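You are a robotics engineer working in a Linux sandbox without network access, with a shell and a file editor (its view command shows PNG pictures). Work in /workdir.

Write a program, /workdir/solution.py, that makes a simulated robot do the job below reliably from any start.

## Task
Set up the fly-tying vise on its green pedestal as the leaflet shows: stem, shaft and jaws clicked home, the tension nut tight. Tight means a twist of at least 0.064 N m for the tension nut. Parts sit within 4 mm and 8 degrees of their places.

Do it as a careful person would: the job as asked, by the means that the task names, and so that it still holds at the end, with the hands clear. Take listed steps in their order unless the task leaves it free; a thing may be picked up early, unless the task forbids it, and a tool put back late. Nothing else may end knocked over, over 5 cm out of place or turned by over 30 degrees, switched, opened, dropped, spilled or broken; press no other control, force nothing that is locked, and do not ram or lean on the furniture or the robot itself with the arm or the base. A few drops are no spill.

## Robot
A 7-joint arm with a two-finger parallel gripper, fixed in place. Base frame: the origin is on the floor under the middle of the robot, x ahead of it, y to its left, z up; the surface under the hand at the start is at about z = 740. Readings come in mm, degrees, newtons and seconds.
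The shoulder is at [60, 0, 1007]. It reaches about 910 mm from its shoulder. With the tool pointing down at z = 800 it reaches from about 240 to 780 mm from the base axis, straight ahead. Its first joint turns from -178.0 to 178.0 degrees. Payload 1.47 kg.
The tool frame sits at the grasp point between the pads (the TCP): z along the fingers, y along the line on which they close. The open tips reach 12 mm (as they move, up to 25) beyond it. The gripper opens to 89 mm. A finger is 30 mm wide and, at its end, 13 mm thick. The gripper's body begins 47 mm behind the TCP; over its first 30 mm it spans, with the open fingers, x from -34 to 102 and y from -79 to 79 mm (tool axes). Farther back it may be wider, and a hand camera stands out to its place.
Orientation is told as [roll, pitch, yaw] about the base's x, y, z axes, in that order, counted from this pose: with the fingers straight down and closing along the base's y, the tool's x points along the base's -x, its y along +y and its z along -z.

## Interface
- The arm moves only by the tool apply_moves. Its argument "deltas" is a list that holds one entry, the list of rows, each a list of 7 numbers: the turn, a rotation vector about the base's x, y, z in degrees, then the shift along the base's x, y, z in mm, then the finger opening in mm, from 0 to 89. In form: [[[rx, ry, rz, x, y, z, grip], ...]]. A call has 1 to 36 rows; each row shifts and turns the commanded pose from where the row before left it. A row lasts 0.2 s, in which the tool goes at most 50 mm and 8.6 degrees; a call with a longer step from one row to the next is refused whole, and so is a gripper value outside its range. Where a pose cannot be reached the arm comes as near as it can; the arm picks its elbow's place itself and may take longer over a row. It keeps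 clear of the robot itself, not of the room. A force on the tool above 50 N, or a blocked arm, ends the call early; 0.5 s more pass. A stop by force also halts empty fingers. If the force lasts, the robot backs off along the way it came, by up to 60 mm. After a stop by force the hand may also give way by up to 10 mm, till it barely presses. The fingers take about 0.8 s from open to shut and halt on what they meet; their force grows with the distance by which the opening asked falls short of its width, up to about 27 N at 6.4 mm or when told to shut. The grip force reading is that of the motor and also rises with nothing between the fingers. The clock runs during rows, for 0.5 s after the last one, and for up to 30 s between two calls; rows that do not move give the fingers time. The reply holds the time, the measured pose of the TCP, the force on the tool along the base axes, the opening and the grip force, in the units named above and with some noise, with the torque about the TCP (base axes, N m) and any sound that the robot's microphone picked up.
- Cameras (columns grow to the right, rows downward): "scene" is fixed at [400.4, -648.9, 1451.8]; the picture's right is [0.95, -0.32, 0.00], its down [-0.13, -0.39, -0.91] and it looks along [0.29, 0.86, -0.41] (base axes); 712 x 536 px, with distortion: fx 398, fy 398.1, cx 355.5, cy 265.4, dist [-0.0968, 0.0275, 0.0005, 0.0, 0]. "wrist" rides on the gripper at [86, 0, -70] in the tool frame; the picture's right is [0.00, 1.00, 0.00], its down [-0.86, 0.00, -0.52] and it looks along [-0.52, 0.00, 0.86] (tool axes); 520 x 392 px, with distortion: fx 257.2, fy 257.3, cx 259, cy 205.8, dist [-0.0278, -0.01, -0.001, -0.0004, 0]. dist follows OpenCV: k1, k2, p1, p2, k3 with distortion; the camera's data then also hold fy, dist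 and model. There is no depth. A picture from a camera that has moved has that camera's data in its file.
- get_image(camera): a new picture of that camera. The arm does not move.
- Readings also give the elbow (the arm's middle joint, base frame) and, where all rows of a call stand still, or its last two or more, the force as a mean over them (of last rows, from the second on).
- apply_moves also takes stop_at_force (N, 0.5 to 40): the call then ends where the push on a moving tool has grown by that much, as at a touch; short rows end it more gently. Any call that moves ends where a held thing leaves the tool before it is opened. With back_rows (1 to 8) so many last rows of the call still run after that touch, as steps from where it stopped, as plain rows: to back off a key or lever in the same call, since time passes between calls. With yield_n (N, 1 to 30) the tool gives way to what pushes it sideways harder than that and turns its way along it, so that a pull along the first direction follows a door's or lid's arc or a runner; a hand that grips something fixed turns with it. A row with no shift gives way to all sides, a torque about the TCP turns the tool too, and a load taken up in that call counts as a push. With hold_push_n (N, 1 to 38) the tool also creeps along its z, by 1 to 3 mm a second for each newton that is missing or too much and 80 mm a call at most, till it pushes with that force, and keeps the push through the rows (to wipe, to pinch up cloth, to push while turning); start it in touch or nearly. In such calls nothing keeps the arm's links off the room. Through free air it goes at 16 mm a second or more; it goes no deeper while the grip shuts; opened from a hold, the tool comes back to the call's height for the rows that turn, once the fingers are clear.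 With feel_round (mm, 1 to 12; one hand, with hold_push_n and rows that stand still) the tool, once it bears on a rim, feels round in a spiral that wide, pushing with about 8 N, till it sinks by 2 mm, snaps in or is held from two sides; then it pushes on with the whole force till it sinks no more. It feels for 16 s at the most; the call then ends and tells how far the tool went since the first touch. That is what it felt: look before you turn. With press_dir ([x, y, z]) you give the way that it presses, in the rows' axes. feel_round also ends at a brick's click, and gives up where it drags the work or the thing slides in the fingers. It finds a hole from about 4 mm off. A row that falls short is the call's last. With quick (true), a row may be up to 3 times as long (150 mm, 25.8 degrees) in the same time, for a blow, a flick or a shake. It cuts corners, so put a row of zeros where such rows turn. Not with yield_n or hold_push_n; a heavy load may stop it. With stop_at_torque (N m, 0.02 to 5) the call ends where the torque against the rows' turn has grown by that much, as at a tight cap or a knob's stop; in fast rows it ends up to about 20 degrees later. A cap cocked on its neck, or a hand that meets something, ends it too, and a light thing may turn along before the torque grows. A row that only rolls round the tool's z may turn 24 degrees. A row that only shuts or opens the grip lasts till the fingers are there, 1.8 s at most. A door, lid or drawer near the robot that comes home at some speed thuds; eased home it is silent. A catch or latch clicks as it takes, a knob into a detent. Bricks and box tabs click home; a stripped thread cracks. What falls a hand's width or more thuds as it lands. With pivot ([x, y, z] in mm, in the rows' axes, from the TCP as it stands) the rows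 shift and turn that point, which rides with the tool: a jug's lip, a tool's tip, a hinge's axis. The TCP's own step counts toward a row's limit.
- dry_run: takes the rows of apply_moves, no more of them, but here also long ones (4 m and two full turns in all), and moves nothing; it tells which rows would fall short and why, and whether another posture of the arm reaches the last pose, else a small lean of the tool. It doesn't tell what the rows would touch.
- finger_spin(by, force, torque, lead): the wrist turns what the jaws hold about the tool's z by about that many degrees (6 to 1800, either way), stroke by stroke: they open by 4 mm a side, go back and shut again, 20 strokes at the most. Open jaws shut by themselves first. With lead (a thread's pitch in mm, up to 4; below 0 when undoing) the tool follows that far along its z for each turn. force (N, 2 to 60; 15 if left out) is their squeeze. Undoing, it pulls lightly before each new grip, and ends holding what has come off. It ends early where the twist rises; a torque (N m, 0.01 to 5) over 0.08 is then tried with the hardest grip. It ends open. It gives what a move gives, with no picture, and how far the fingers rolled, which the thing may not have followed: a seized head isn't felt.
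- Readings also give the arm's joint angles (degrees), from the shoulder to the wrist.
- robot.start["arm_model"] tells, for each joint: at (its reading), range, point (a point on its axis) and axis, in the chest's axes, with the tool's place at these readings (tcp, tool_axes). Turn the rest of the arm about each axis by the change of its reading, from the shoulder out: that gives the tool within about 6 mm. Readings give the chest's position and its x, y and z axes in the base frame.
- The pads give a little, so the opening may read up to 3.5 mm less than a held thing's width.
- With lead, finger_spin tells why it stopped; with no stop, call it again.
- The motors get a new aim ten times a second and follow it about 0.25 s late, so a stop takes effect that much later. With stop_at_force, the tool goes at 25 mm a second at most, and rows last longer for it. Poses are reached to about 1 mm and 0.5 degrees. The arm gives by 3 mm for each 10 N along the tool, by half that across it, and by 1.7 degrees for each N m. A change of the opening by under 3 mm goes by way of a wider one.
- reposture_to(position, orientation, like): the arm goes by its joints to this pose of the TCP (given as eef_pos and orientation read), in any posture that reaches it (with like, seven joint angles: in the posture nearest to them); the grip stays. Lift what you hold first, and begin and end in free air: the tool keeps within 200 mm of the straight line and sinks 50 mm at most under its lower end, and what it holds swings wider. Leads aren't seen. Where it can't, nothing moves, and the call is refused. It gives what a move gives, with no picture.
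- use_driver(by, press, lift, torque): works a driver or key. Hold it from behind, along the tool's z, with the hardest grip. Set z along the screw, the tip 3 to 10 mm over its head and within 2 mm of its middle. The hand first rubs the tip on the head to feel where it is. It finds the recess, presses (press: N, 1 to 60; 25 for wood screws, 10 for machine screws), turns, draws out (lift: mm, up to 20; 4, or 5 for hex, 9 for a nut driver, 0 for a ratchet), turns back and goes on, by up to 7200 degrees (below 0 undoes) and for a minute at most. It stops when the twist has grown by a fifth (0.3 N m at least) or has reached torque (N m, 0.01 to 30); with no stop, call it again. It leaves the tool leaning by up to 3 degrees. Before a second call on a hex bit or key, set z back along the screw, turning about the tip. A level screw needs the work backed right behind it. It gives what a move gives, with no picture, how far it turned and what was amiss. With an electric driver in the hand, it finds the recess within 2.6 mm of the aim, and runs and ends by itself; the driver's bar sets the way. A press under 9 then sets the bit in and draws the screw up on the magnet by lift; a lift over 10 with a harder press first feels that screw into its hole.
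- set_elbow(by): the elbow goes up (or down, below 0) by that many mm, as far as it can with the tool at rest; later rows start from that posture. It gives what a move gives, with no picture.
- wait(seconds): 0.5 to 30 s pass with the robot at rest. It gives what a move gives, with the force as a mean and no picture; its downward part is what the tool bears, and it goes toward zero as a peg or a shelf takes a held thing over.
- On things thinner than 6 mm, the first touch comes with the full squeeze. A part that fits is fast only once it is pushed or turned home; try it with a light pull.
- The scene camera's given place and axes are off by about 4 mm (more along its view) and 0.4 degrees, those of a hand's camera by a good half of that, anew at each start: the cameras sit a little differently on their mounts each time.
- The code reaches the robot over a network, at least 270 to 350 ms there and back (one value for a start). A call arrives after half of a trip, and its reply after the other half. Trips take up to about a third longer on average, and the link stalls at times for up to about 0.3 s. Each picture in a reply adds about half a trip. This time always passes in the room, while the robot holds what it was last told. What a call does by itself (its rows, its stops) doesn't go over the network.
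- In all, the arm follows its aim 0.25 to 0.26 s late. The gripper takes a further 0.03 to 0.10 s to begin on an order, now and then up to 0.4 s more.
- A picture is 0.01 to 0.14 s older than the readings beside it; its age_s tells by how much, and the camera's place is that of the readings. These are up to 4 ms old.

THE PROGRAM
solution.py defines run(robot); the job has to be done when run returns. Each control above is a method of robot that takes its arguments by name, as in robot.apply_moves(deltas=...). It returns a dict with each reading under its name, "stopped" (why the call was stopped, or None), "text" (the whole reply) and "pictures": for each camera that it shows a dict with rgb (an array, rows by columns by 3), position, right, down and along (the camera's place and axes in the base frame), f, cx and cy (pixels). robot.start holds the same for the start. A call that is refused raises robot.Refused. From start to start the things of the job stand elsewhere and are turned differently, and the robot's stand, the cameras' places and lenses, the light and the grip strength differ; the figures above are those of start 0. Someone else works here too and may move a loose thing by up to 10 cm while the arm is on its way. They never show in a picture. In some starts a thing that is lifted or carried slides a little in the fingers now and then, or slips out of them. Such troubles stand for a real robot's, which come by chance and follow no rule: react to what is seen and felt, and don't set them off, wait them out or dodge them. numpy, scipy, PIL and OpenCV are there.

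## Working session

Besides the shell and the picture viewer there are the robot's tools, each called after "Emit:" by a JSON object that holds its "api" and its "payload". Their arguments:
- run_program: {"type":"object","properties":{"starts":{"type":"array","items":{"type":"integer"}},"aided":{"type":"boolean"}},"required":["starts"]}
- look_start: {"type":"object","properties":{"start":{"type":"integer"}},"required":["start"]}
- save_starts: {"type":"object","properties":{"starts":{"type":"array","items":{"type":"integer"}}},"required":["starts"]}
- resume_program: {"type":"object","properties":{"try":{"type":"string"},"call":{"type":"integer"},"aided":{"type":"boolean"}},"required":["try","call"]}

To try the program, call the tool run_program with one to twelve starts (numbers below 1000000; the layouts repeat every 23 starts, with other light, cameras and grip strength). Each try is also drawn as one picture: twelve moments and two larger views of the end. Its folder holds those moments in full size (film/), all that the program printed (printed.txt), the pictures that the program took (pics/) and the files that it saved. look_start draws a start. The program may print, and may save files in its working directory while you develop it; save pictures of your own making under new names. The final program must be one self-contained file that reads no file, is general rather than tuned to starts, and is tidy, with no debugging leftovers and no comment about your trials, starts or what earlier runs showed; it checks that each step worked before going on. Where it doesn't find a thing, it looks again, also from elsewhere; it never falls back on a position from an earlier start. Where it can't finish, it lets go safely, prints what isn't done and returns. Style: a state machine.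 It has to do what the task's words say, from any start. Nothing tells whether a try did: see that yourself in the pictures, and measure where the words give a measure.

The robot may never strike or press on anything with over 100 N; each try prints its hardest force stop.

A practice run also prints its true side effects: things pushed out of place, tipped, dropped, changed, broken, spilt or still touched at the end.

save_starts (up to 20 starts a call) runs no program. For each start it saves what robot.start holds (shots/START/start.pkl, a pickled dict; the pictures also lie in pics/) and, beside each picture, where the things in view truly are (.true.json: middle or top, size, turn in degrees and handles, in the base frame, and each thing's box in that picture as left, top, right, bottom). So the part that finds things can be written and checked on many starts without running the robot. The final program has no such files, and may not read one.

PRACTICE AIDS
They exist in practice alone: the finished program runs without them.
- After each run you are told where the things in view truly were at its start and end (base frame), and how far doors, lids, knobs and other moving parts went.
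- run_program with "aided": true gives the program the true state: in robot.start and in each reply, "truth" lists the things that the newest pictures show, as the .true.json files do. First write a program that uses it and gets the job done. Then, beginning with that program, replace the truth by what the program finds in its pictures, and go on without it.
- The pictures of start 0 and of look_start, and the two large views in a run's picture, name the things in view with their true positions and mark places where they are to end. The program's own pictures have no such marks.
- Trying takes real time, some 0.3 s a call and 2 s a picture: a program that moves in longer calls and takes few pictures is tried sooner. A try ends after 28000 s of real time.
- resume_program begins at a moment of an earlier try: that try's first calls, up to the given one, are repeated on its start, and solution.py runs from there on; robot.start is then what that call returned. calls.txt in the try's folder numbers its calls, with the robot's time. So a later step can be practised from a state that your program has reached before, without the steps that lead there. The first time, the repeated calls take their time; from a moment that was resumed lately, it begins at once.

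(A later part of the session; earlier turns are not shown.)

```bash
cd /workdir; cat src/d_parts.py; cat src/f_plan.py
```

```text
# ---------------------------------------------------------------------------
# The kit. Places on the vise are given in the pedestal's frame: its origin is
# on the table under its middle, x runs to the socket's end, and the pegs are
# on the side of -y.
# ---------------------------------------------------------------------------

TABLE = 740.0
BOARD_SIDE, BOARD_TOP = 250.0, 8.0
PEDESTAL_SIZE = vec(170, 110, 16)
SOCKET = vec(50, 18, 37.6)
RED_PEG, YELLOW_PEG, RING = vec(-22, -33.7, 16), vec(18, -33.7, 16), vec(-62.4, -31.8, 16)
STEM_FOOT = vec(50, 18, 16)
AXLE = STEM_FOOT + (0, 0, 164)
LEVEL = frame(X, Z)


@dataclass
class Pinch:
    """A way to hold a part: the pads close along across, on the stretch from
    start to end, and the hand likes to come along approach."""
    start: tuple
    end: tuple
    across: np.ndarray
    width: float
    approach: np.ndarray
    cost: float = 0.0
    least: float = 5.0          # how much of the stretch the pads must cover


@dataclass(eq=False)
class Part:
    name: str
    colour: str                 # what shows at its mark
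    shape: Shape
    goal: np.ndarray            # its pose on the vise
    way: np.ndarray             # the direction in which it goes on
    depth: float                # its travel from first touch to home
    pinches: list
    spins: int = 1              # how many turns about its z leave it the same
    flip: np.ndarray = None     # the half turn that leaves it the same
    base: str = "pedestal"      # what it sits on
    spare: float = None         # if set, it goes on with the hand on its axis and the tips so far from its face

    @cached_property
    def mark(self):
        """The place by which it is looked for."""
        return self.shape.bounds[0].mean(0) if self.shape.radius > 30 else self.shape.middle

    @cached_property
    def twins(self):
        """The turns that leave it the same."""
        spun = [turn(Z, 360 * k / self.spins) for k in range(self.spins)]
        return spun if self.flip is None else spun + [self.flip @ twin for twin in spun]

    @cached_property
    def ups(self):
        """For each way in which it can rest on a level surface, its axis that points up."""
        shape = self.shape
        weight = np.average(shape.bounds.mean(1), 0, np.prod(np.ptp(shape.bounds, axis=1), 1))
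        hull, found = ConvexHull(shape.cloud), [Z]
        for corners, plane in zip(shape.cloud[hull.simplices], hull.equations):
            if np.linalg.lstsq((corners - weight).T, plane[:3], rcond=None)[0].min() > -1e-6 and all(
                    angle_between(twin[:3, :3] @ up, -plane[:3]) > 15 for up in found for twin in self.twins):
                found.append(-plane[:3])
        return found


def slab(shape, x0, x1, width, z0, z1, **options):
    return shape.box(((x0 + x1) / 2, 0, (z0 + z1) / 2), (x1 - x0, width, z1 - z0), **options)


def upright(radius, bore, height):
    return Shape().tube((0, 0, 0), (0, 0, height), radius, bore)


def round_pinch(radius, low, high):
    return Pinch((0, 0, low), (0, 0, high), Y, 2 * radius, -Z, 0, min(0.4 * (high - low) - 1, 7))


def hub_pinches(radius, height, across):
    return [Pinch((0, 0, 0), (0, 0, height), heading(across + angle), 2 * radius, -Z, abs(angle) / 60)
            for angle in (0, 22, -22, 45, -45)]


def ring_part(name, colour, radius, bore, height, goal, way, depth, base, spare=None):
    return Part(name, colour, upright(radius, bore, height), goal, way, depth, [round_pinch(radius, 0, height)],
                12, turn(X, 180, (0, 0, height / 2)), base, spare)


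def spool(colour, peg):
    shape = Shape().tube((0, 0, 27), (0, 0, 29), 10.8, 3.2).tube((0, 0, 0), (0, 0, 2), 10.8, 3.2)
    shape.rod((0, 0, 2), (0, 0, 27), 10)
    return Part(colour + " spool", colour, shape, shift(peg), -Z, 20, [round_pinch(10.3, 0, 29)], 12, turn(X, 180, (0, 0, 14.5)))


def cup():
    return Part("stacker cup", "yellow", upright(9.3, 7.4, 32), shift(RING), -Z, 7.5, [round_pinch(9.3, 10, 32)], 12)


def funnel():
    shape = Shape().rod((0, 0, 24), (0, 0, 36), 10.7, rims="se").circle((0, 0, 36), Z, 8.8)
    shape.rod((0, 0, 0), (0, 0, 24), 6.95, rims="s")
    return Part("stacker funnel", "pale", shape, shift(RING + 8 * Z), -Z, 24, [round_pinch(10.7, 24, 36)], 12)


def stem():
    shape = Shape(2).box((0, 0, 10), (8.6, 8.6, 20)).rod((0, 0, 20), (0, 0, 60.2), 6.3, rims="se")
    shape.rod((0, 0, 60.2), (0, 0, 135.1), 4.66, rims="e")
    shape.spacing = 1
    shape.box((0, 0, 143.1), (6.4, 6.4, 16))
    pinches = [Pinch((0, 0, 110), (0, 0, 135), heading(a), 9.3, -Z, 0.1 * (a > 0), 12) for a in range(0, 90, 10)]
    return Part("stem", "any", shape, shift(STEM_FOOT), -Z, 20, pinches, 4)


def cradle():
    shape = upright(9.8, 5.2, 13.2)
    shape.spacing = 3
    shape.rod((-9.8, 0, 7.7), (-132, 0, 7.7), 2.1).rod((-142, 0, 17), (-142, 0, 81), 2.1)
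    shape.rod((-132, 0, 7.7), (-142, 0, 17), 2.1, edges=False)
    for side in (-1, 1):
        shape.rod((-142, 0, 81), (-142, 14 * side, 92), 1.8)
    pinches = hub_pinches(9.8, 13.2, 90) + [Pinch((-142, 0, 60), (-142, 0, 85), X, 4.2, -Z, 2, 12),
                                            Pinch((-60, 0, 7.7), (-35, 0, 7.7), Y, 4.2, -Z, 2, 12),
                                            Pinch((-55, 0, 7.7), (-30, 0, 7.7), Z, 4.2, Y, 1, 12)]
    return Part("bobbin cradle", "black", shape, shift(STEM_FOOT + 70.2 * Z), -Z, 81, pinches, base="stem")


def sight_arm():
    shape = upright(9.85, 5.5, 13.4)
    shape.spacing = 2
    shape.rod((0, 9.85, 6.7), (0, 36, 6.7), 2.4).rod((-10, 45.4, 6.7), (-81.8, 45.4, 6.7), 2.4)
    shape.rod((0, 36, 6.7), (-10, 45.4, 6.7), 2.4, edges=False).box((-99.4, 45.4, 11.8), (35, 10.6, 20.4))
    for side in (-1.85, 1.85):
        shape.line((-81.8, 45.4 + side, 22), (-116.9, 45.4 + side, 22))
    pinches = hub_pinches(9.85, 13.4, 0) + [Pinch((-108, 45.4, 13), (-84, 45.4, 13), Y, 10.6, -Z, 1.5, 12),
                                            Pinch((-108, 45.4, 12), (-84, 45.4, 12), Z, 20.4, Y, 2, 12)]
    return Part("sight arm", "red", shape, shift(STEM_FOOT + 99.9 * Z), -Z, 51, pinches, base="stem")


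def plate():
    shape = Shape(3).box((0, 0, 31.3), (84.5, 2.4, 62.6))
    pinches = [Pinch((0, 0, 40), (0, 0, 62.6), Y, 2.4, -Z, 0, 12)]
    return Part("sight plate", "pale", shape, shift(STEM_FOOT + (-99.4, 45.4, 104.9)), -Z, 17, pinches, 2,
                turn(X, 180, (0, 0, 31.3)), "sight arm")


def head():
    shape = Shape().rod((-15.6, 0, 0), (-11, 0, 0), 12.8, rims="se").circle((-15.6, 0, 0), X, 4.5)
    shape.rod((-11, 0, 0), (13.7, 0, 0), 10.85, rims="se").circle((13.7, 0, 0), X, 5.3)
    slab(shape, -8.4, 8.4, 16.8, -29, -9.5)
    pinches = [Pinch((-1, 0, -9), (-1, 0, 9), X, 29.3, -Z, 0.2, 12), Pinch((-4, 0, 0), (13, 0, 0), Y, 21.7, -Z, 0, 12)]
    return Part("head", "any", shape, shift(AXLE), -Z, 16, pinches, base="stem")


def shaft():
    shape = slab(Shape(), -33.5, -18.9, 14.7, -37.7, -23.1).square((-33.5, 0, -30.4), X, 9)
    slab(shape, -18.9, -10.5, 9, -37.7, 7.2)
    shape.rod((-9.7, 0, 0), (0, 0, 0), 7.7, rims="se").rod((0, 0, 0), (34, 0, 0), 3.9, rims="e")
    slab(shape, 34, 43.4, 5.6, -2.8, 2.8).rod((43.4, 0, 0), (51.5, 0, 0), 2.3)
    pinches = [Pinch((-22, 0, -27), (-6, 0, 0), Y, 15.2, -Z, 0, 15),
               Pinch((-33, 0, -30.4), (-20, 0, -30.4), Z, 14.6, Y, 0.5, 10)]
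    pinches += [Pinch((-9.7, 0, 0), (0, 0, 0), rotation(X * roll) @ Y, 15.4, rotation(X * roll) @ -Z,
                      0.3 + abs(roll) / 60, 8) for roll in (12, -12, 22, -22, 32, -32)]
    return Part("shaft", "any", shape, shift(AXLE - 15.6 * X), X, 51.5, pinches, base="head")


def crank():
    shape = Shape().box((0, 0, 0), (17.8, 17.8, 9.4)).square((0, 0, 4.7), Z, 7.4).square((0, 0, -4.7), Z, 7.4)
    shape.rod((8.9, 0, 0), (50.4, 0, 0), 2.3).rod((50.4, 0, 0), (55.9, 0, 0), 3.3, 6.3)
    shape.rod((55.9, 0, 0), (62, 0, 0), 6.3).rod((62, 0, 0), (68.1, 0, 0), 6.3, 3.3)
    pinches = [Pinch((0, 0, -4.7), (0, 0, 4.7), Y, 17.8, -Z, 0, 3.5),
               Pinch((53, 0, 0), (65, 0, 0), Y, 12.6, -Z, 2.5, 8)]
    return Part("crank", "black", shape, pose(AXLE + 22.6 * X, LEVEL), -X, 18, pinches, 1, turn(X, 180), "shaft")


def jaw():
    shape = slab(slab(Shape(), -5.9, 0, 10.6, -5.3, 5.3), 0, 14, 7.5, -3.75, 3.75)
    shape.rod((-4, 0, 0), (-26.4, 0, 15.2), 5.85, rims="e").rod((-26.4, 0, 15.2), (-45.8, 0, 28.4), 4.5, 0.7, edges=False)
    shape.rod((-19, -10, 9), (-1, -10.5, -2), 1.7, edges=False)
    up = vec(0.563, 0, 0.827)
    for i, j in ((1, 1), (1, -1), (-1, 1), (-1, -1)):
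        shape.line(vec(-26.4, 0, 15.2) + 4.45 * i * Y + 4.25 * j * up, vec(-45.8, 0, 28.4) + i * Y + 1.2 * j * up)
    pinches = [Pinch((-8, -3.1, 1), (-27, -3.1, 13), Y, 17.9, -Z, 0, 21),
               Pinch((-10, 0, 4.1), (-26, 0, 15), up, 11.7, Y, 0.5, 12)]
    return Part("jaws", "black", shape, shift(AXLE + (-49.1, 0, -30.4)), X, 14, pinches, base="shaft")


PARTS = {part.name: part for part in (
    spool("red", RED_PEG), spool("yellow", YELLOW_PEG), cup(), funnel(), stem(),
    ring_part("stop collar", "yellow", 10.65, 5.65, 10, shift(STEM_FOOT + 60.2 * Z), -Z, 91, "stem"),
    cradle(),
    ring_part("spacer sleeve", "pale", 7.9, 4.95, 15.5, shift(STEM_FOOT + 84.4 * Z), -Z, 67, "stem"),
    sight_arm(), plate(), head(), shaft(),
    ring_part("washer", "blue", 9.8, 4.2, 4, pose(AXLE + 13.7 * X, LEVEL), -X, 22, "shaft", 1.2),
    crank(),
    ring_part("tension nut", "pale", 10.65, 3.8, 10, pose(AXLE + 28.6 * X, LEVEL), -X, 7.3, "shaft", 3),
    jaw())}


def pedestal_shape():
    length, width, height = PEDESTAL_SIZE
    shape = Shape(1.5).box((0, 0, height / 2), PEDESTAL_SIZE, edges=False)
    shape.box((*SOCKET[:2], (height + SOCKET[2]) / 2), (21.8, 21.8, SOCKET[2] - height)).square(SOCKET, Z, 10.7)
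    for peg in (RED_PEG, YELLOW_PEG):
        shape.rod(peg, peg + 17.7 * Z, 2.85, rims="s").rod(peg + 17.7 * Z, peg + 19.5 * Z, 2.85, 1.4, edges=False)
    shape.tube(RING, RING + 7 * Z, 12.8, 10)
    shape.spacing = 5
    return shape.loop([(a * (length / 2 - 1), b * (width / 2 - 1), height - 1)
                       for a, b in ((1, 1), (1, -1), (-1, -1), (-1, 1))])


def board_shape(pegs, blocks):
    """A board with its top at z = 0: pegs as x, y, radius, blocks as x, y, size."""
    half = BOARD_SIDE / 2
    shape = Shape(6).loop([(half, half, 0), (half, -half, 0), (-half, -half, 0), (-half, half, 0)])
    shape.cloud = shape.creases[:, :3]
    shape.spacing = 2
    for x, y, radius in pegs:
        shape.rod((x, y, 0), (x, y, 8), radius, rims="e")
    for x, y, size in blocks:
        shape.box((x, y, size[2] / 2), size)
    return shape


PEDESTAL = pedestal_shape()
BOARDS = {
    "stem board": board_shape([(95.5, 27, 4.5), (96, -34, 4.5), (96, -95.5, 4.5), (34.5, -96, 4.5), (-36.5, -96, 3),
                               (-92.5, -96, 3)],
                              [(-95, 94.5, (23.5, 23.5, 20.5)), (-20.5, 104.6, (62, 12, 10))]),
    "head board": board_shape([(-90, -38, 6), (60, -29.5, 6), (60, 25.5, 3.5), (-61, -97, 13), (10, -96.5, 11.5),
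                               (-36.6, -40, 6)],
                              [(-20.5, 14.6, (18.8, 18, 17.5)), (49.2, 84.6, (10, 25, 33)), (7, 84.6, (14, 25, 9))]),
}
# The boards' holders: where a part sits in one, and how far it is drawn out before it can be lifted.
HOLDERS = {"stem": ("stem board", shift(-95, 94.5, 0), 0), "sight plate": ("stem board", shift(-20.5, 104.6, 0), 0),
           "head": ("head board", shift(-87, 84.5, 29), 0), "shaft": ("head board", shift(33, 84.8, 37.6), 0),
           "tension nut": ("head board", shift(-36.6, -40, 8.5), 0), "jaws": ("head board", shift(-34.3, 14.5, 8.3), 19)}


def leaflet_shape():
    """The leaflet on its stand, from the middle of its lower edge; it leans back along y."""
    shape = Shape(10)
    shape.box((0, 1, 148.5), (420, 2, 297), at=turn(X, -30))
    shape.cloud = np.array([(x, s / 2, s * 0.866) for x in range(-210, 211, 12) for s in range(0, 301, 12)], float)
    return shape


LEAFLET = leaflet_shape()
CLICKING = ("stem", "shaft", "jaws")
NUT = "tension nut"
# Where the parts that swing about the stem are taken to turn them: the finger tips' place and the width there.
TILLERS = {"bobbin cradle": (vec(-142, 0, 84), 31.6), "sight arm": (vec(-99.4, 45.4, 11), 10.6),
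           "sight plate": (vec(0, 0, 50), 2.4)}
# ---------------------------------------------------------------------------
# What stands where, and moves and views that keep clear of it.
# ---------------------------------------------------------------------------

OPEN_MARGINS = vec(1.5, 1.5, 1.5, 1.5, 4, 4, 5, 5, 5, 5)    # for each of the hand's boxes
SHUT_MARGINS = vec(0.2, 0.2, 0.2, 0.2, 1, 1, 4, 4, 4, 4)
FINGER_PLAY = 9.0
LIFT = 45.0


class World:
    def __init__(self):
        self.shapes, self.poses = {}, {}
        self.mounted = []               # the parts that are on the pedestal
        self.floor = TABLE              # the hand stays above this
        self.border = np.zeros((0, 3))  # points round the known part of the table
        self.cloth = None               # the table's colour
        self.handled = set()            # the parts that the hand has taken
        self.blanks = []                # parts, and places where they only seemed to be
        self.cache = {}

    def copy(self):
        other = copy.copy(self)
        other.shapes, other.poses, other.mounted = dict(self.shapes), dict(self.poses), list(self.mounted)
        other.cache = {}
        return other

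    def without(self, name):
        if name not in self.cache:
            other = self.copy()
            other.drop(name)
            self.cache[name] = other
        return self.cache[name]

    def put(self, name, shape, at):
        self.shapes[name], self.poses[name] = shape, at
        self.cache = {}

    def drop(self, name):
        self.shapes.pop(name, None), self.poses.pop(name, None)
        self.mounted = [other for other in self.mounted if other != name]
        self.cache = {}

    def mount(self, name, at):
        self.drop(name)
        self.put(name, PARTS[name].shape, at)
        self.mounted.append(name)

    def move_pedestal(self, at):
        motion = at @ inverse(self.poses["pedestal"])
        for name in ["pedestal"] + self.mounted:
            self.put(name, self.shapes[name], motion @ self.poses[name])

    def goal(self, part):
        """The part's place and its way there, going by the thing that it sits on."""
        vise = self.poses[part.base]
        if part.base != "pedestal":
            vise = vise @ inverse(PARTS[part.base].goal)
        return vise @ part.goal, vise[:3, :3] @ part.way

    def in_holder(self, name):
        if name not in HOLDERS or name not in self.poses:
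            return False
        board, seat, _ = HOLDERS[name]
        middle = PARTS[name].shape.middle
        return norm(apply(self.poses[name], middle) - apply(self.poses[board] @ seat, middle)) < 8

    def pull(self, name):
        """The move that frees a part of its holder."""
        return -HOLDERS[name][2] * self.poses[name][:3, 0] if self.in_holder(name) else np.zeros(3)

    def cloud(self, skip=()):
        if skip not in self.cache:
            clouds = [apply(self.poses[name], shape.cloud) for name, shape in self.shapes.items() if name not in skip]
            self.cache[skip] = np.vstack(clouds + [np.zeros((1, 3))])
        return self.cache[skip]

    def level(self, points, grow=0.0):
        """The height of what lies under each point: table, board or pedestal."""
        heights = np.full(len(points), self.floor)
        slabs = [(name, vec(BOARD_SIDE, BOARD_SIDE), BOARD_TOP) for name in BOARDS]
        for name, size, top in slabs + [("pedestal", PEDESTAL_SIZE[:2], PEDESTAL_SIZE[2])]:
            if name in self.poses:
                over = (np.abs(apply(inverse(self.poses[name]), points)[:, :2]) < size / 2 + grow).all(1)
                heights[over] = np.maximum(heights[over], TABLE + top)
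        return heights

    def on_table(self, point):
        return cv2.pointPolygonTest(np.float32(self.border[:, :2]), floats(point[:2]), False) > 0

    def screens(self, point, skip=(), within=130):
        """The things near a point that may hide it."""
        return [(shape, self.poses[name]) for name, shape in self.shapes.items() if name not in skip
                and np.linalg.norm(apply(self.poses[name], shape.cloud) - point, axis=1).min() < within]

    def box_room(self, at, boxes, margins):
        """How much farther than their margins the boxes are from all things."""
        corners = apply(at, box_corners(boxes).reshape(-1, 3))
        heights = (corners[:, 2] - self.level(corners, 1.0)).reshape(-1, 8).min(1)
        room = (heights - np.where(margins > 1.5, margins, 0.2)).min()
        if room >= 0:
            cloud = self.cloud()
            near = cloud[((cloud > corners.min(0) - 30) & (cloud < corners.max(0) + 30)).all(1)]
            if len(near):
                room = min(room, (box_distances(boxes, apply(inverse(at), near)).min(1) - margins).min())
        return min(room, 25.0)

    def hand_room(self, tool, opening, margins=OPEN_MARGINS):
        return self.box_room(tool, hand_boxes(opening), margins)

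    def arm_room(self, joints):
        tool, (_, elbow, wrist, flange) = forward(joints)
        centres = np.array([elbow, (elbow + wrist) / 2, (elbow + 3 * wrist) / 4, wrist, flange,
                            flange - 55 * tool[:3, 2], flange - 110 * tool[:3, 2]])
        radii = vec(75, 65, 65, 75, 55, 55, 60)
        cloud = self.cloud()
        cloud = cloud[cloud[:, 2] > centres[:, 2].min() - 100]
        room = (centres[:, 2] - radii - self.floor - 20).min()
        if len(cloud):
            room = min(room, (np.linalg.norm(cloud - centres[:, None], axis=2).min(1) - radii).min())
        ends = np.vstack([centres[3:], apply(tool, [(0, 0, 0), (90, 0, -85)])])
        trunk = np.c_[ends[:, :2] - SHOULDER[:2], np.maximum(ends[:, 2] - SHOULDER[2] - 40, 0)]
        return min(room, np.linalg.norm(trunk, axis=1).min() - 175)

    def room(self, joints, opening, load=None):
        """Room of the arm and hand, and of a load given as (shape, pose in the hand)."""
        tool = forward(joints)[0]
        room = min(self.arm_room(joints) + 10, self.hand_room(tool, opening))
        if load and room >= 0:
            room = min(room, self.load_room(load[0], tool @ load[1]))
        return room

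    def load_room(self, shape, at):
        return self.box_room(at, shape.bounds, np.full(len(shape.bounds), 2.0))

    def posture(self, tool, near=None, loyalty=400.0):
        """The best posture for a pose, and its cost; None if there is none."""
        options = postures(tool)
        if len(options):
            costs = strain(options)
            if near is not None:
                costs = costs + np.abs(options - near).max(1) / loyalty
            for k in np.argsort(costs)[:48:8]:
                if self.arm_room(options[k]) >= 0:
                    return options[k], costs[k]
        return None

    def route(self, start, goal, opening, load=None):
        """Postures that lead from start to goal, higher up if need be."""
        def raised(joints):
            options = [(0, joints)]
            for height in (50, 110, 190):
                found = self.posture(shift(height * Z) @ forward(joints)[0], joints, 20.0)
                if found and passable(joints, found[0], 10):
                    options.append((height, found[0]))
            return options

        def passable(first, second, margin):
            ends = [self.room(joints, opening, load) - 3 for joints in (first, second)]
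            count = int(np.abs(second - first).max() / 2.5) + 2
            shares = np.arange(1, count) / count
            return all(self.room(first + (second - first) * share, opening, load)
                       >= min(margin, ends[0] + 120 * share, ends[1] + 120 * (1 - share))
                       for share in shares[np.argsort(np.arange(count - 1) % 4, kind="stable")])

        def stages(stops):
            return [a + (b - a) * (k + 1) / count for a, b in zip(stops, stops[1:]) if a is not b
                    for count in [int(np.abs(b - a).max() / 75) + 1] for k in range(count)]

        if passable(start, goal, 18):
            return stages([start, goal])
        ends = sorted(product(raised(start), raised(goal)), key=lambda pair: pair[0][0] + pair[1][0])
        middle = (start + goal) / 2
        home = vec(bearing(forward(start)[0][:3, 3] + forward(goal)[0][:3, 3] - 2 * SHOULDER), -15, 0, 85,
                   middle[4], 60, middle[6])
        for margin, via in product((18, 6), ([], [home])):
            for (_, first), (_, last) in ends:
                stops = [first] + via + [last]
                if all(passable(a, b, margin) for a, b in zip(stops, stops[1:])):
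                    return stages([start] + stops + [goal])
        raise NoWay("no clear way for the arm")

    def views(self, target, count, distance, start, skip, leans, load):
        """Postures from which the hand's camera sees a point from several sides."""
        options = []
        for side, lean in product(range(0, 360, 30), leans):
            for farther in (0, 20, 45, 75):
                tool = view_pose(target, side, lean, distance + farther)
                if self.hand_room(tool, WIDE_OPEN) > 12 and (not load or self.load_room(load[0], tool @ load[1]) > 12):
                    found = self.posture(tool, start)
                    if found and found[1] < 4:
                        options.append((found[1] + farther / 50 + lean / 100, found[0],
                                        apply(tool, CAMERA_MOUNT[:3, 3])))
                    break
        screens = self.screens(target, skip)
        options = [(cost + 3 * any(shape.hides(apply(inverse(at), [target]), apply(inverse(at), eye), 3)[0]
                                   for shape, at in screens), joints, eye) for cost, joints, eye in options]
        chosen, eyes = [], []
        while options and len(chosen) < count:
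            def merit(option):
                spread = min([angle_between(option[2] - target, eye - target) for eye in eyes] + [55])
                return spread / 18 - option[0]
            _, joints, eye = options.pop(max(range(len(options)), key=lambda k: merit(options[k])))
            chosen.append(joints), eyes.append(eye)
        return sorted(chosen, key=lambda joints: joints[6], reverse=bool(start[6] > 0))


def view_pose(target, side, lean, distance):
    """The tool's pose with its camera on that side of the target, which it sees
    above the fingers."""
    axes = frame(-Z * np.cos(np.radians(lean)) - heading(side) * np.sin(np.radians(lean)), heading(side))
    return pose(target - axes @ (CAMERA_MOUNT[:3, 3] + distance * unit(vec(-0.22, 0, 1))), axes)


def survey_pose(reach, side, tilt):
    """The tool's pose for a picture from high above the table, tilted outward."""
    outward = heading(side)
    axes = frame(-Z * np.cos(np.radians(tilt)) + outward * np.sin(np.radians(tilt)), outward)
    eye = vec(*SHOULDER[:2], TABLE + 285 + 0.7 * tilt) + reach * outward
    return pose(eye - axes @ CAMERA_MOUNT[:3, 3], axes)
```

```bash
cd /workdir; cat src/g_find.py; cat src/h_grasp.py
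```

```text
# ---------------------------------------------------------------------------
# Finding things in pictures.
# ---------------------------------------------------------------------------

CELL = 4.0
CELL_LINE = np.arange(-960, 961, CELL)
CELLS = np.stack(np.meshgrid(CELL_LINE + SHOULDER[0], CELL_LINE, [TABLE]), -1)[:, :, 0]
GREEN, BLUE, BRIGHT = np.float32([[-0.6, 1, -0.4], [-1, 0, 1], [0.3, 0.5, 0.2]])
COLOURS = {"red": lambda colours: colours @ GREEN < -0.25,
           "yellow": lambda colours: colours @ GREEN > 0.12,
           "blue": lambda colours: (colours @ (BLUE - 2 * GREEN) > 0.25) & (colours @ BLUE > 0.05)
           & (colours @ BRIGHT > -0.7),
           "pale": lambda colours: (colours @ BRIGHT > 0.05) & (np.abs(colours @ BLUE + 0.52) < 0.38),
           "black": lambda colours: colours @ BRIGHT < -0.8,
           "any": lambda colours: colours @ BRIGHT < np.inf}


def plan_view(pictures, within):
    """The pictures' colours laid out on the table's level, and where they reach."""
    points = CELLS + 5 * Z
    total, weights = np.zeros(CELLS.shape), np.zeros(CELLS.shape[:2])
    for picture in pictures:
        near = np.linalg.norm(points - picture.eye, axis=2) < within
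        near[near] = picture.shows(points[near])
        weight = (300 / np.linalg.norm(points[near] - picture.eye, axis=1)) ** 6
        total[near] += picture.read(picture.logs, picture.project(points[near])[0]) * weight[:, None]
        weights[near] += weight
    return total / np.maximum(weights, 1e-9)[..., None], weights > 0


def rectangles(view, size, yaws, count=1):
    """Where the view is high on a rectangle and low round it: contrasts and poses."""
    reach = int(norm(size) / 2 / CELL) + 8
    offsets = np.stack(np.meshgrid(*[np.arange(-reach, reach + 1) * CELL] * 2), -1)
    maps = []
    for yaw in yaws:
        outside = (np.abs(offsets @ rotation(Z * yaw)[:2, :2]) - vec(*size) / 2).max(2)
        inner, rim = (outside < 0) * (1.0 + 2 * (outside > -20)), (outside > 0) & (outside < 20)
        maps.append(cv2.filter2D(np.float32(view), -1, np.float32(inner / inner.sum() - rim / rim.sum()),
                                 borderType=cv2.BORDER_CONSTANT))
    best, found = np.max(maps, 0), []
    for _ in range(count):
        cell = np.unravel_index(best.argmax(), best.shape)
        found.append((best[cell], pose(CELLS[cell], rotation(Z * yaws[np.argmax([each[cell] for each in maps])]))))
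        best[np.linalg.norm(CELLS - CELLS[cell], axis=2) < min(size)] = -9
    return found


class Overview:
    """What pictures from above show of the table. Colours are taken relative to
    the table's own blue, which frees them of the light's."""

    def __init__(self, pictures, within=600):
        self.pictures = pictures
        colours, self.seen = plan_view(pictures, within)
        blue = colours @ BLUE
        self.cloth = np.median(colours[self.seen & (blue > np.percentile(blue[self.seen], 85) - 0.15)], 0)
        green, blue, bright = ((colours - self.cloth) @ measure for measure in (GREEN, BLUE, BRIGHT))
        self.bare = self.seen & (np.abs(blue) < 0.22) & (np.abs(bright) < 0.4)
        wide = cv2.morphologyEx(np.uint8(self.bare), cv2.MORPH_OPEN, np.ones((4, 4)))
        self.top = cv2.fillConvexPoly(wide * 0, cv2.convexHull(cv2.findNonZero(wide)), 1).astype(bool)
        self.green = self.top & (green > 0.045) & (blue > -0.85) & (blue < -0.2)
        self.wood = self.top & self.seen & (blue < -0.85)
        self.white = self.seen & (bright > 0.25) & (blue > -0.8)

    def green_patch(self):
        return rectangles(self.green, PEDESTAL_SIZE[:2], range(0, 180, 5))[0]

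    def pedestal(self):
        _, at = self.green_patch()
        guesses = [search(PEDESTAL, at @ turn(Z, half), 10, range(-6, 7, 2), self.pictures) for half in (0, 180)]
        return best_fit(PEDESTAL, guesses, FLAT, self.pictures)

    def boards(self):
        """The better way to give the two squares of wood to the two boards."""
        squares = [at for _, at in rectangles(self.wood, (BOARD_SIDE, BOARD_SIDE), range(0, 90, 3), 2)]
        matches = [[best_fit(shape, [at @ shift(BOARD_TOP * Z) @ turn(Z, angle) for angle in (0, 90, 180, 270)],
                             FLAT, self.pictures) for at in squares] for shape in BOARDS.values()]
        pairs = (matches[0][0], matches[1][1]), (matches[0][1], matches[1][0])
        return dict(zip(BOARDS, max(pairs, key=lambda pair: pair[0].score + pair[1].score)))

    def leaflet(self, ahead):
        """The leaflet's pose, if it shows; it faces the robot from about that bearing."""
        view = self.white * 1.0 - self.bare
        contrast, at = rectangles(view, (420, 40), ahead - 90 + np.arange(-40, 41, 2))[0]
        return at @ shift(0, -20, 0) if contrast > 0.4 else None


FLAT = (5, 5, 0.01, 0.01, 0.01, 3)


def best_fit(shape, guesses, spread, pictures, screens=()):
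    return max((fit(shape, guess, spread, pictures, screens) for guess in guesses), key=lambda match: match.score)


def nearest(pictures, point, most=5):
    return sorted((picture for picture in pictures if picture.shows(point[None])[0]),
                  key=lambda picture: norm(picture.eye - point))[:most]


def mean_reading(pictures, points, reading):
    """The mean over the pictures of reading(picture, pixels, pixels per mm) at each point."""
    total, count = np.zeros(len(points)), np.full(len(points), 1e-3)
    for picture in pictures:
        distances = np.linalg.norm(points - picture.eye, axis=1)
        shown = picture.shows(points) & (distances < 480)
        if shown.any():
            scale = picture.focal[0] / np.median(distances[shown])
            total[shown] += reading(picture, picture.project(points[shown])[0], scale)
            count[shown] += 1
    return total / count


def busy(pictures, points):
    """Whether edges run more than one way near each point."""
    def crossing(picture, pixels, scale):
        edges = picture.read(picture.edge_map(int(np.clip(9 * scale, 4, 16))), pixels)
        return np.minimum(edges[:, :4], edges[:, 4:]).mean(1) / 255
    return mean_reading(pictures, points, crossing) > 0.15


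def coloured(pictures, points, colour, cloth):
    """Whether the colour shows near each point."""
    def share(picture, pixels, scale):
        return picture.read(cv2.blur(np.float32(COLOURS[colour](picture.logs - cloth)), [int(30 * scale)] * 2), pixels)
    return mean_reading(pictures, points, share) > 0.018


def resting_poses(part, ups):
    """Poses of the part on the level z = 0, with its mark over the origin."""
    poses, cloud = [], part.shape.cloud
    for up in ups:
        at = pose(axes=frame(up).T)
        at = shift(-apply(at, part.mark) * (1, 1, 0) - apply(at, cloud)[:, 2].min() * Z) @ at
        reach = np.linalg.norm(apply(at, cloud)[:, :2], axis=1).max()
        count = 1 if part.spins > 4 and abs(up[2]) > 0.99 else int(np.clip(reach, 18, 90))
        poses += [turn(Z, 360 * k / count) @ at for k in range(count)]
    return poses


def candidates(part, ups, spots, pictures, most=6):
    """The best matches of the part, resting at any of the spots."""
    shape, rests = part.shape, resting_poses(part, ups)
    large = shape.radius > 30
    poses = scattered(rests, spots[(np.round(spots[:, :2] / CELL) % 2 == 0).all(1)] if large else spots)
    ratings = rate(shape, poses, pictures, 4 if large else 2)
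    middles, polished = poses[:, :3, :3] @ shape.middle + poses[:, :3, 3], []
    while len(polished) < 3 * most and len(poses) and ratings.max() > 0.15:
        k = ratings.argmax()
        polished.append(polish(shape, poses[k], (3, 3, 3, 7, 7, 4) if large else (2, 2, 3, 10, 10, 10), pictures))
        alike = np.abs(poses[:, :3, 2] @ poses[k, :3, 2]) > 0.7
        ratings[(np.linalg.norm(middles - middles[k], axis=1) < 12) & alike] = 0
    polished.sort(key=lambda pair: -pair[1])
    return [fit(shape, at, (3, 3, 3, 6, 6, 6), nearest(pictures, apply(at, shape.middle)), schedule=FINE)
            for at, _ in polished[:most]]


def find_parts(names, pictures, world, cells, any_way_up):
    """Looks for parts that are not in the world, and puts those found into it."""
    if "leaflet" in world.poses:
        across, back = apply(inverse(world.poses["leaflet"]), cells)[:, :2].T
        cells = cells[(back < -5) | (np.abs(across) > 215 + 0.8 * back)]
    spots = np.c_[cells[:, :2], world.level(cells)]
    spots = spots[busy(pictures, spots + 6 * Z)]
    known = world.cloud(("pedestal", *BOARDS))
    spots = spots[KDTree(known).query(spots + 6 * Z)[0] > 7]
    queue = []
    for name in names:
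        part = PARTS[name]
        ups = part.ups if any_way_up or part.spins > 4 else [Z]
        likely = spots[coloured(pictures, spots + 12 * Z, part.colour, world.cloth)]
        for match in candidates(part, ups, likely, pictures):
            cloud, mark = apply(match.at, part.shape.cloud), apply(match.at, part.mark)
            if (-5 < (cloud[:, 2] - world.level(cloud, -2)).min() < 11
                    and coloured(pictures, mark[None], part.colour, world.cloth)[0]
                    and not any(other == name and norm(mark - spot) < 10 for other, spot in world.blanks)):
                queue.append((match.score, name, match))
    while queue:
        queue.sort(key=lambda entry: entry[0] + 0.2 * (PARTS[entry[1]].shape.radius > 30))
        score, name, match = queue.pop()
        if name not in world.poses and score > 0.3:
            shape = PARTS[name].shape
            own = match.own_score(world.screens(apply(match.at, shape.middle), within=shape.radius + 20))
            if own < score:
                queue.append((own, name, match))
            else:
                world.put(name, shape, match.at)


def take_stock(world, pictures, calibrate):
    """Puts into the world what pictures of the whole table show."""
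    view = Overview(pictures)
    if "pedestal" not in world.poses:
        world.put("pedestal", PEDESTAL, view.pedestal().at)
    elif fit(PEDESTAL, world.poses["pedestal"], FLAT, pictures, world.screens(world.poses["pedestal"][:3, 3])
             ).score < 0.3 < (match := view.pedestal()).score:
        world.move_pedestal(match.at)
    for name, match in view.boards().items():
        world.put(name, BOARDS[name], match.at)
    for name in ("pedestal", *BOARDS) if calibrate else ():
        shape = world.shapes[name]
        world.put(name, shape, fit(shape, world.poses[name], FLAT, pictures, schedule=FINE, calibrate=True).at)
    outline = max(cv2.findContours(np.uint8(view.top), cv2.RETR_EXTERNAL, cv2.CHAIN_APPROX_NONE)[0], key=len)[:, 0]
    world.border, world.cloth, world.floor = CELLS[outline[:, 1], outline[:, 0]], view.cloth, TABLE
    leaflet = view.leaflet(bearing(world.poses["pedestal"][:3, 3] - SHOULDER))
    if leaflet is not None:
        world.put("leaflet", LEAFLET, leaflet)
    wanted = [name for name in PARTS if name not in world.mounted]
    for name in wanted:
        world.drop(name)
    for name in filter(HOLDERS.get, wanted):
        shape, seat = PARTS[name].shape, world.poses[HOLDERS[name][0]] @ HOLDERS[name][1]
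        match = fit(shape, seat, (2, 2, 0.5, 1, 1, 1), nearest(pictures, apply(seat, shape.middle)), schedule=FINE)
        if match.score > 0.25 and name not in world.handled:
            world.put(name, shape, match.at)
    for any_way_up in (False, True):
        find_parts([name for name in wanted if name not in world.poses and (any_way_up or name not in world.handled)],
                   pictures, world, CELLS[view.top & view.seen], any_way_up)


def laid_flat(part, match, world, pictures, screens):
    """The match of a small part that stands about level, made exactly so if that fits as well."""
    shape, at = part.shape, match.at
    if shape.radius > 40 or abs(at[2, 2]) < 0.985:
        return match
    middle = apply(at, shape.middle)
    axes = frame(Z * at[2, 2], at[:3, 0])
    level = pose(middle - axes @ shape.middle, axes)
    cloud = apply(level, shape.cloud)
    height = (cloud[:, 2] - world.level(cloud, -2)).min()
    rests = abs(height) < 2.5
    flat = fit(shape, shift(-height * rests * Z) @ level, (2, 2, 0.01 if rests else 2, 0.01, 0.01, 3), pictures,
               screens, FINE)
    return flat if flat.score > match.score - 0.04 else match


def close_match(part, world, pictures):
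    """The part's pose in close pictures of where it was last seen."""
    shape, guess, others = part.shape, world.poses[part.name], world.without(part.name)
    screens = others.screens(apply(guess, shape.middle), within=shape.radius + 90)
    spread = (2, 2, 1, 1.5, 1.5, 2) if world.in_holder(part.name) else (3, 3, 3, 5, 5, 5)
    guesses = [guess, polish(shape, guess, (4, 4, 3, 6, 6, 5), pictures)[0]]
    match = best_fit(shape, guesses, spread, pictures, screens)
    if match.score < 0.5:
        cells = CELLS[np.linalg.norm((CELLS - apply(guess, part.mark))[..., :2], axis=2) < 22]
        found = candidates(part, part.ups, np.c_[cells[:, :2], world.level(cells)], pictures, 3)
        match = max([match] + [fit(shape, each.at, spread, pictures, screens, FINE) for each in found],
                    key=lambda each: each.score)
    match = laid_flat(part, match, world, pictures, screens)
    if part.spins > 4 and abs(match.at[2, 2]) < 0.9999:
        match.at = pose(match.at[:3, 3], frame(match.at[:3, 2], Z))
    match.score = match.own_score(screens)
    return match
# ---------------------------------------------------------------------------
# Planning how a part gets from where it lies to where it is wanted.
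# ---------------------------------------------------------------------------

PAD_CHAMFER = 2.0
FIRM = 2.2      # a grasp that costs more only serves to lay a part down again


@dataclass(eq=False)
class Grasp:
    tool: np.ndarray        # the tool's pose in the part's frame
    width: float
    cost: float
    fitting: bool           # whether the part may be put on with it


@cache
def grasps(part):
    """All ways to hold the part, the best first."""
    found = []
    leans = (0, 5, 10, 17, 25, 33, 45, 60, 75, 90, 120, 150)
    for pinch, lean in product(part.pinches, {sign * lean for lean in leans for sign in (1, -1)} | {180}):
        line = np.linspace(pinch.start, pinch.end, 41)
        length, tip = norm(line[-1] - line[0]), tip_reach(pinch.width)
        boxes, margins = hand_boxes(pinch.width + 2.8), SHUT_MARGINS[:, None]
        approach = rotation(pinch.across * lean) @ pinch.approach
        axes = frame(approach, np.cross(pinch.across, approach))
        local = line @ axes
        for aside, beyond in product((0, 5, -5, 9, -9, 12, -12, 14, -14), (12, 6, 2, -0.3, -1.2, -3, -6, -10)):
            origin = vec(local[20, 0] - aside, local[20, 1], local[:, 2].max() + beyond - tip)
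            behind_tip = origin[2] + tip - local[:, 2]
            held = length * np.mean((np.abs(local[:, 0] - origin[0]) < 14.5) & (behind_tip > PAD_CHAMFER)
                                    & (behind_tip < 38))
            tool = pose(axes @ origin, axes)
            if held < pinch.least or (box_distances(boxes, apply(inverse(tool), part.shape.cloud)) < margins).any():
                continue
            cost = (pinch.cost + abs(lean) / 60 + abs(aside) / 30 + abs(beyond + 1.2) / 40
                    + 1.5 * max(0, 1 - held / min(length - 3.2, 16)))
            fitting = cost < FIRM if part.spare is None else (lean % 180, aside, -beyond) == (0, 0, part.spare)
            found += [Grasp(tool @ turn(Z, half), pinch.width, cost, fitting) for half in (0, 180)[:1 + part.spins % 2]]
    return sorted(found, key=lambda grasp: grasp.cost)


@dataclass
class Transfer:
    grasp: Grasp
    at: np.ndarray          # the part's pose now, and
    goal: np.ndarray        # its pose then, both as the grasp takes it
    way: np.ndarray
    depth: float
    above: np.ndarray       # the posture from which the hand comes down
    before: np.ndarray      # the posture from which the part goes on
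    short: float            # how far short of its goal the hand has to let go
    cost: float


def reachable(world, tool, others):
    """The cost of a pose, and the posture at the first of the others, if the
    arm can go straight between it and each of them."""
    there, found = world.posture(tool), []
    for other in others if there else ():
        found.append(world.posture(other, there[0], 20.0))
        if not found[-1] or np.abs(found[-1][0] - there[0]).max() > 42:
            return None
    return there and (there[1], found[0][0])


def pick_posture(world, tool, width, pull):
    """The cost of grasping with this pose, and the posture that starts it."""
    if tool[2, 2] > 0.02 or abs(tool[2, 1]) > 0.6:
        return None
    opening, room = min(width + FINGER_PLAY, WIDE_OPEN), 2.0
    for stop in [tool @ shift(0, 0, -back) for back in (0, 12, 28, LIFT)]:
        if (room := min(room, world.hand_room(stop, opening))) < 0:
            return None
    found = reachable(world, tool, [tool @ shift(0, 0, -LIFT), shift(pull + LIFT * Z) @ tool])
    return found and (found[0] + (2 - room) / 4, found[1])


def place_posture(world, tool, width, way, depth, shorts):
    """The cost of putting a part on along way, the posture that starts it, and
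    how far short of home the part must be let go."""
    if tool[2, 2] > 0.3:
        return None
    opening = min(width + FINGER_PLAY, WIDE_OPEN)
    for short in shorts:
        end = shift(-short * way) @ tool
        if world.hand_room(end, opening) >= 0 and world.hand_room(end, width, SHUT_MARGINS) >= 0:
            stops = [shift(-back * way) @ tool for back in np.linspace(depth + 30, short, 5)[:-1]]
            stops += [end @ shift(0, 0, -back) for back in (25, LIFT)]
            found = all(world.hand_room(stop, opening) >= 0 for stop in stops) and reachable(
                world, end, [stops[0], stops[-1]])
            return (found[0] + short / 40, found[1], short) if found else None
    return None


def picks(world, part, grasp):
    """The ways to take the part with this grasp: cost, first posture and the part's pose."""
    at, without, pull = world.poses[part.name], world.without(part.name), world.pull(part.name)
    for twin in part.twins:
        tool = at @ twin @ grasp.tool
        found = pick_posture(world, tool, grasp.width, pull)
        if found and all(without.hand_room(shift(pull + up * Z) @ tool, grasp.width, SHUT_MARGINS) >= 0
                         for up in (0, 15, 30, LIFT)):
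            yield *found, at @ twin


def can_lift(world, part):
    raised = shift(world.pull(part.name) + LIFT * Z) @ world.poses[part.name]
    return world.without(part.name).load_room(part.shape, raised) >= 0


def can_take(world, part):
    return can_lift(world, part) and any(any(picks(world, part, grasp)) for grasp in grasps(part))


def plan_transfer(world, part, goals, way, depth, shorts, choice, enough):
    """The best of the grasps that suits both where the part lies and one of
    the goals; the search ends once a plan costs less than enough. A part that
    is not in the world is in the hand already."""
    best, without, in_hand = None, world.without(part.name), part.name not in world.poses
    for grasp in choice if in_hand or can_lift(world, part) else ():
        if best and best.cost < max(grasp.cost + 0.3, enough):
            break
        starts = [(0, np.zeros(7), None)] if in_hand else list(picks(world, part, grasp))
        ends = [(*found, goal) for goal in (goals if starts else ())
                if (found := place_posture(without, goal @ grasp.tool, grasp.width, way, depth, shorts))]
        for start, end in product(starts, ends):
            cost = grasp.cost + (start[0] + end[0]) / 2 + abs(start[1][6] - end[1][6]) / 1500
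            if not best or cost < best.cost:
                best = Transfer(grasp, start[2], end[3], way, depth, start[1], end[1], end[2], cost)
    return best


def plan_fitting(world, part, choice, enough=0.0):
    """A transfer of the part to its place on the vise."""
    goal, way = world.goal(part)
    shorts = range(0, 32, 4) if part.depth > 60 else (0,)
    return plan_transfer(world, part, [goal @ twin for twin in part.twins], way, part.depth, shorts,
                         [grasp for grasp in choice if grasp.fitting], enough)


def free_poses(world, part, up, avoid, count=8):
    """Roomy places within easy reach for the part to rest in, away from the
    pedestal at any of the poses to avoid."""
    rest = resting_poses(part, [up])[0]
    others = KDTree(np.vstack([world.cloud((part.name,)), world.border])[:, :2])
    vise = KDTree(np.vstack([apply(at, PEDESTAL.cloud) for at in avoid])[:, :2])
    ahead, rated = bearing(avoid[0][:3, 3] - SHOULDER), []
    for reach, side, yaw in RANDOM.uniform((330, -55, 0), (620, 55, 360), (600, 3)):
        spot = SHOULDER + reach * heading(ahead + side)
        spot[2] = world.level(spot[None])[0]
        at = shift(spot) @ turn(Z, yaw) @ rest
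        points = apply(at, part.shape.cloud[::4])[:, :2]
        room = min(others.query(points)[0].min(), vise.query(points)[0].min() - 70, 45)
        if room > 12 and world.on_table(spot):
            rated.append((room - abs(reach - 480) / 15, at))
    return [at for _, at in sorted(rated, key=lambda pair: -pair[0])[:count]]


def plan_parking(world, part, choice, avoid):
    """A transfer that lays the part down where it is easier to take."""
    ups = [Z] if part.name not in HOLDERS or part.name == NUT else []
    others = part.ups[1:]
    for up in ups + [others[k] for k in RANDOM.permutation(len(others))]:
        rests = [at @ twin for at in free_poses(world, part, up, avoid, 3 if part.spins > 4 else 8)
                 for twin in part.twins]
        height = np.ptp(part.shape.cloud @ up)
        transfer = plan_transfer(world, part, rests, -Z, 0, (0, 1.5) if height > 14 else (0, 2, 4, 7), choice, 2)
        if transfer:
            return transfer
    return None


def blocker(world, part):
    """The part that keeps the hand from this one, if there is such a part."""
    def distance(name):
        return norm(apply(world.poses[name], PARTS[name].mark) - apply(world.poses[part.name], part.mark))
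    others = [name for name in PARTS if name in world.poses and name not in (part.name, *world.mounted)]
    return next((name for name in sorted(others, key=distance)[:4] if can_take(world.without(name), part)), None)
```

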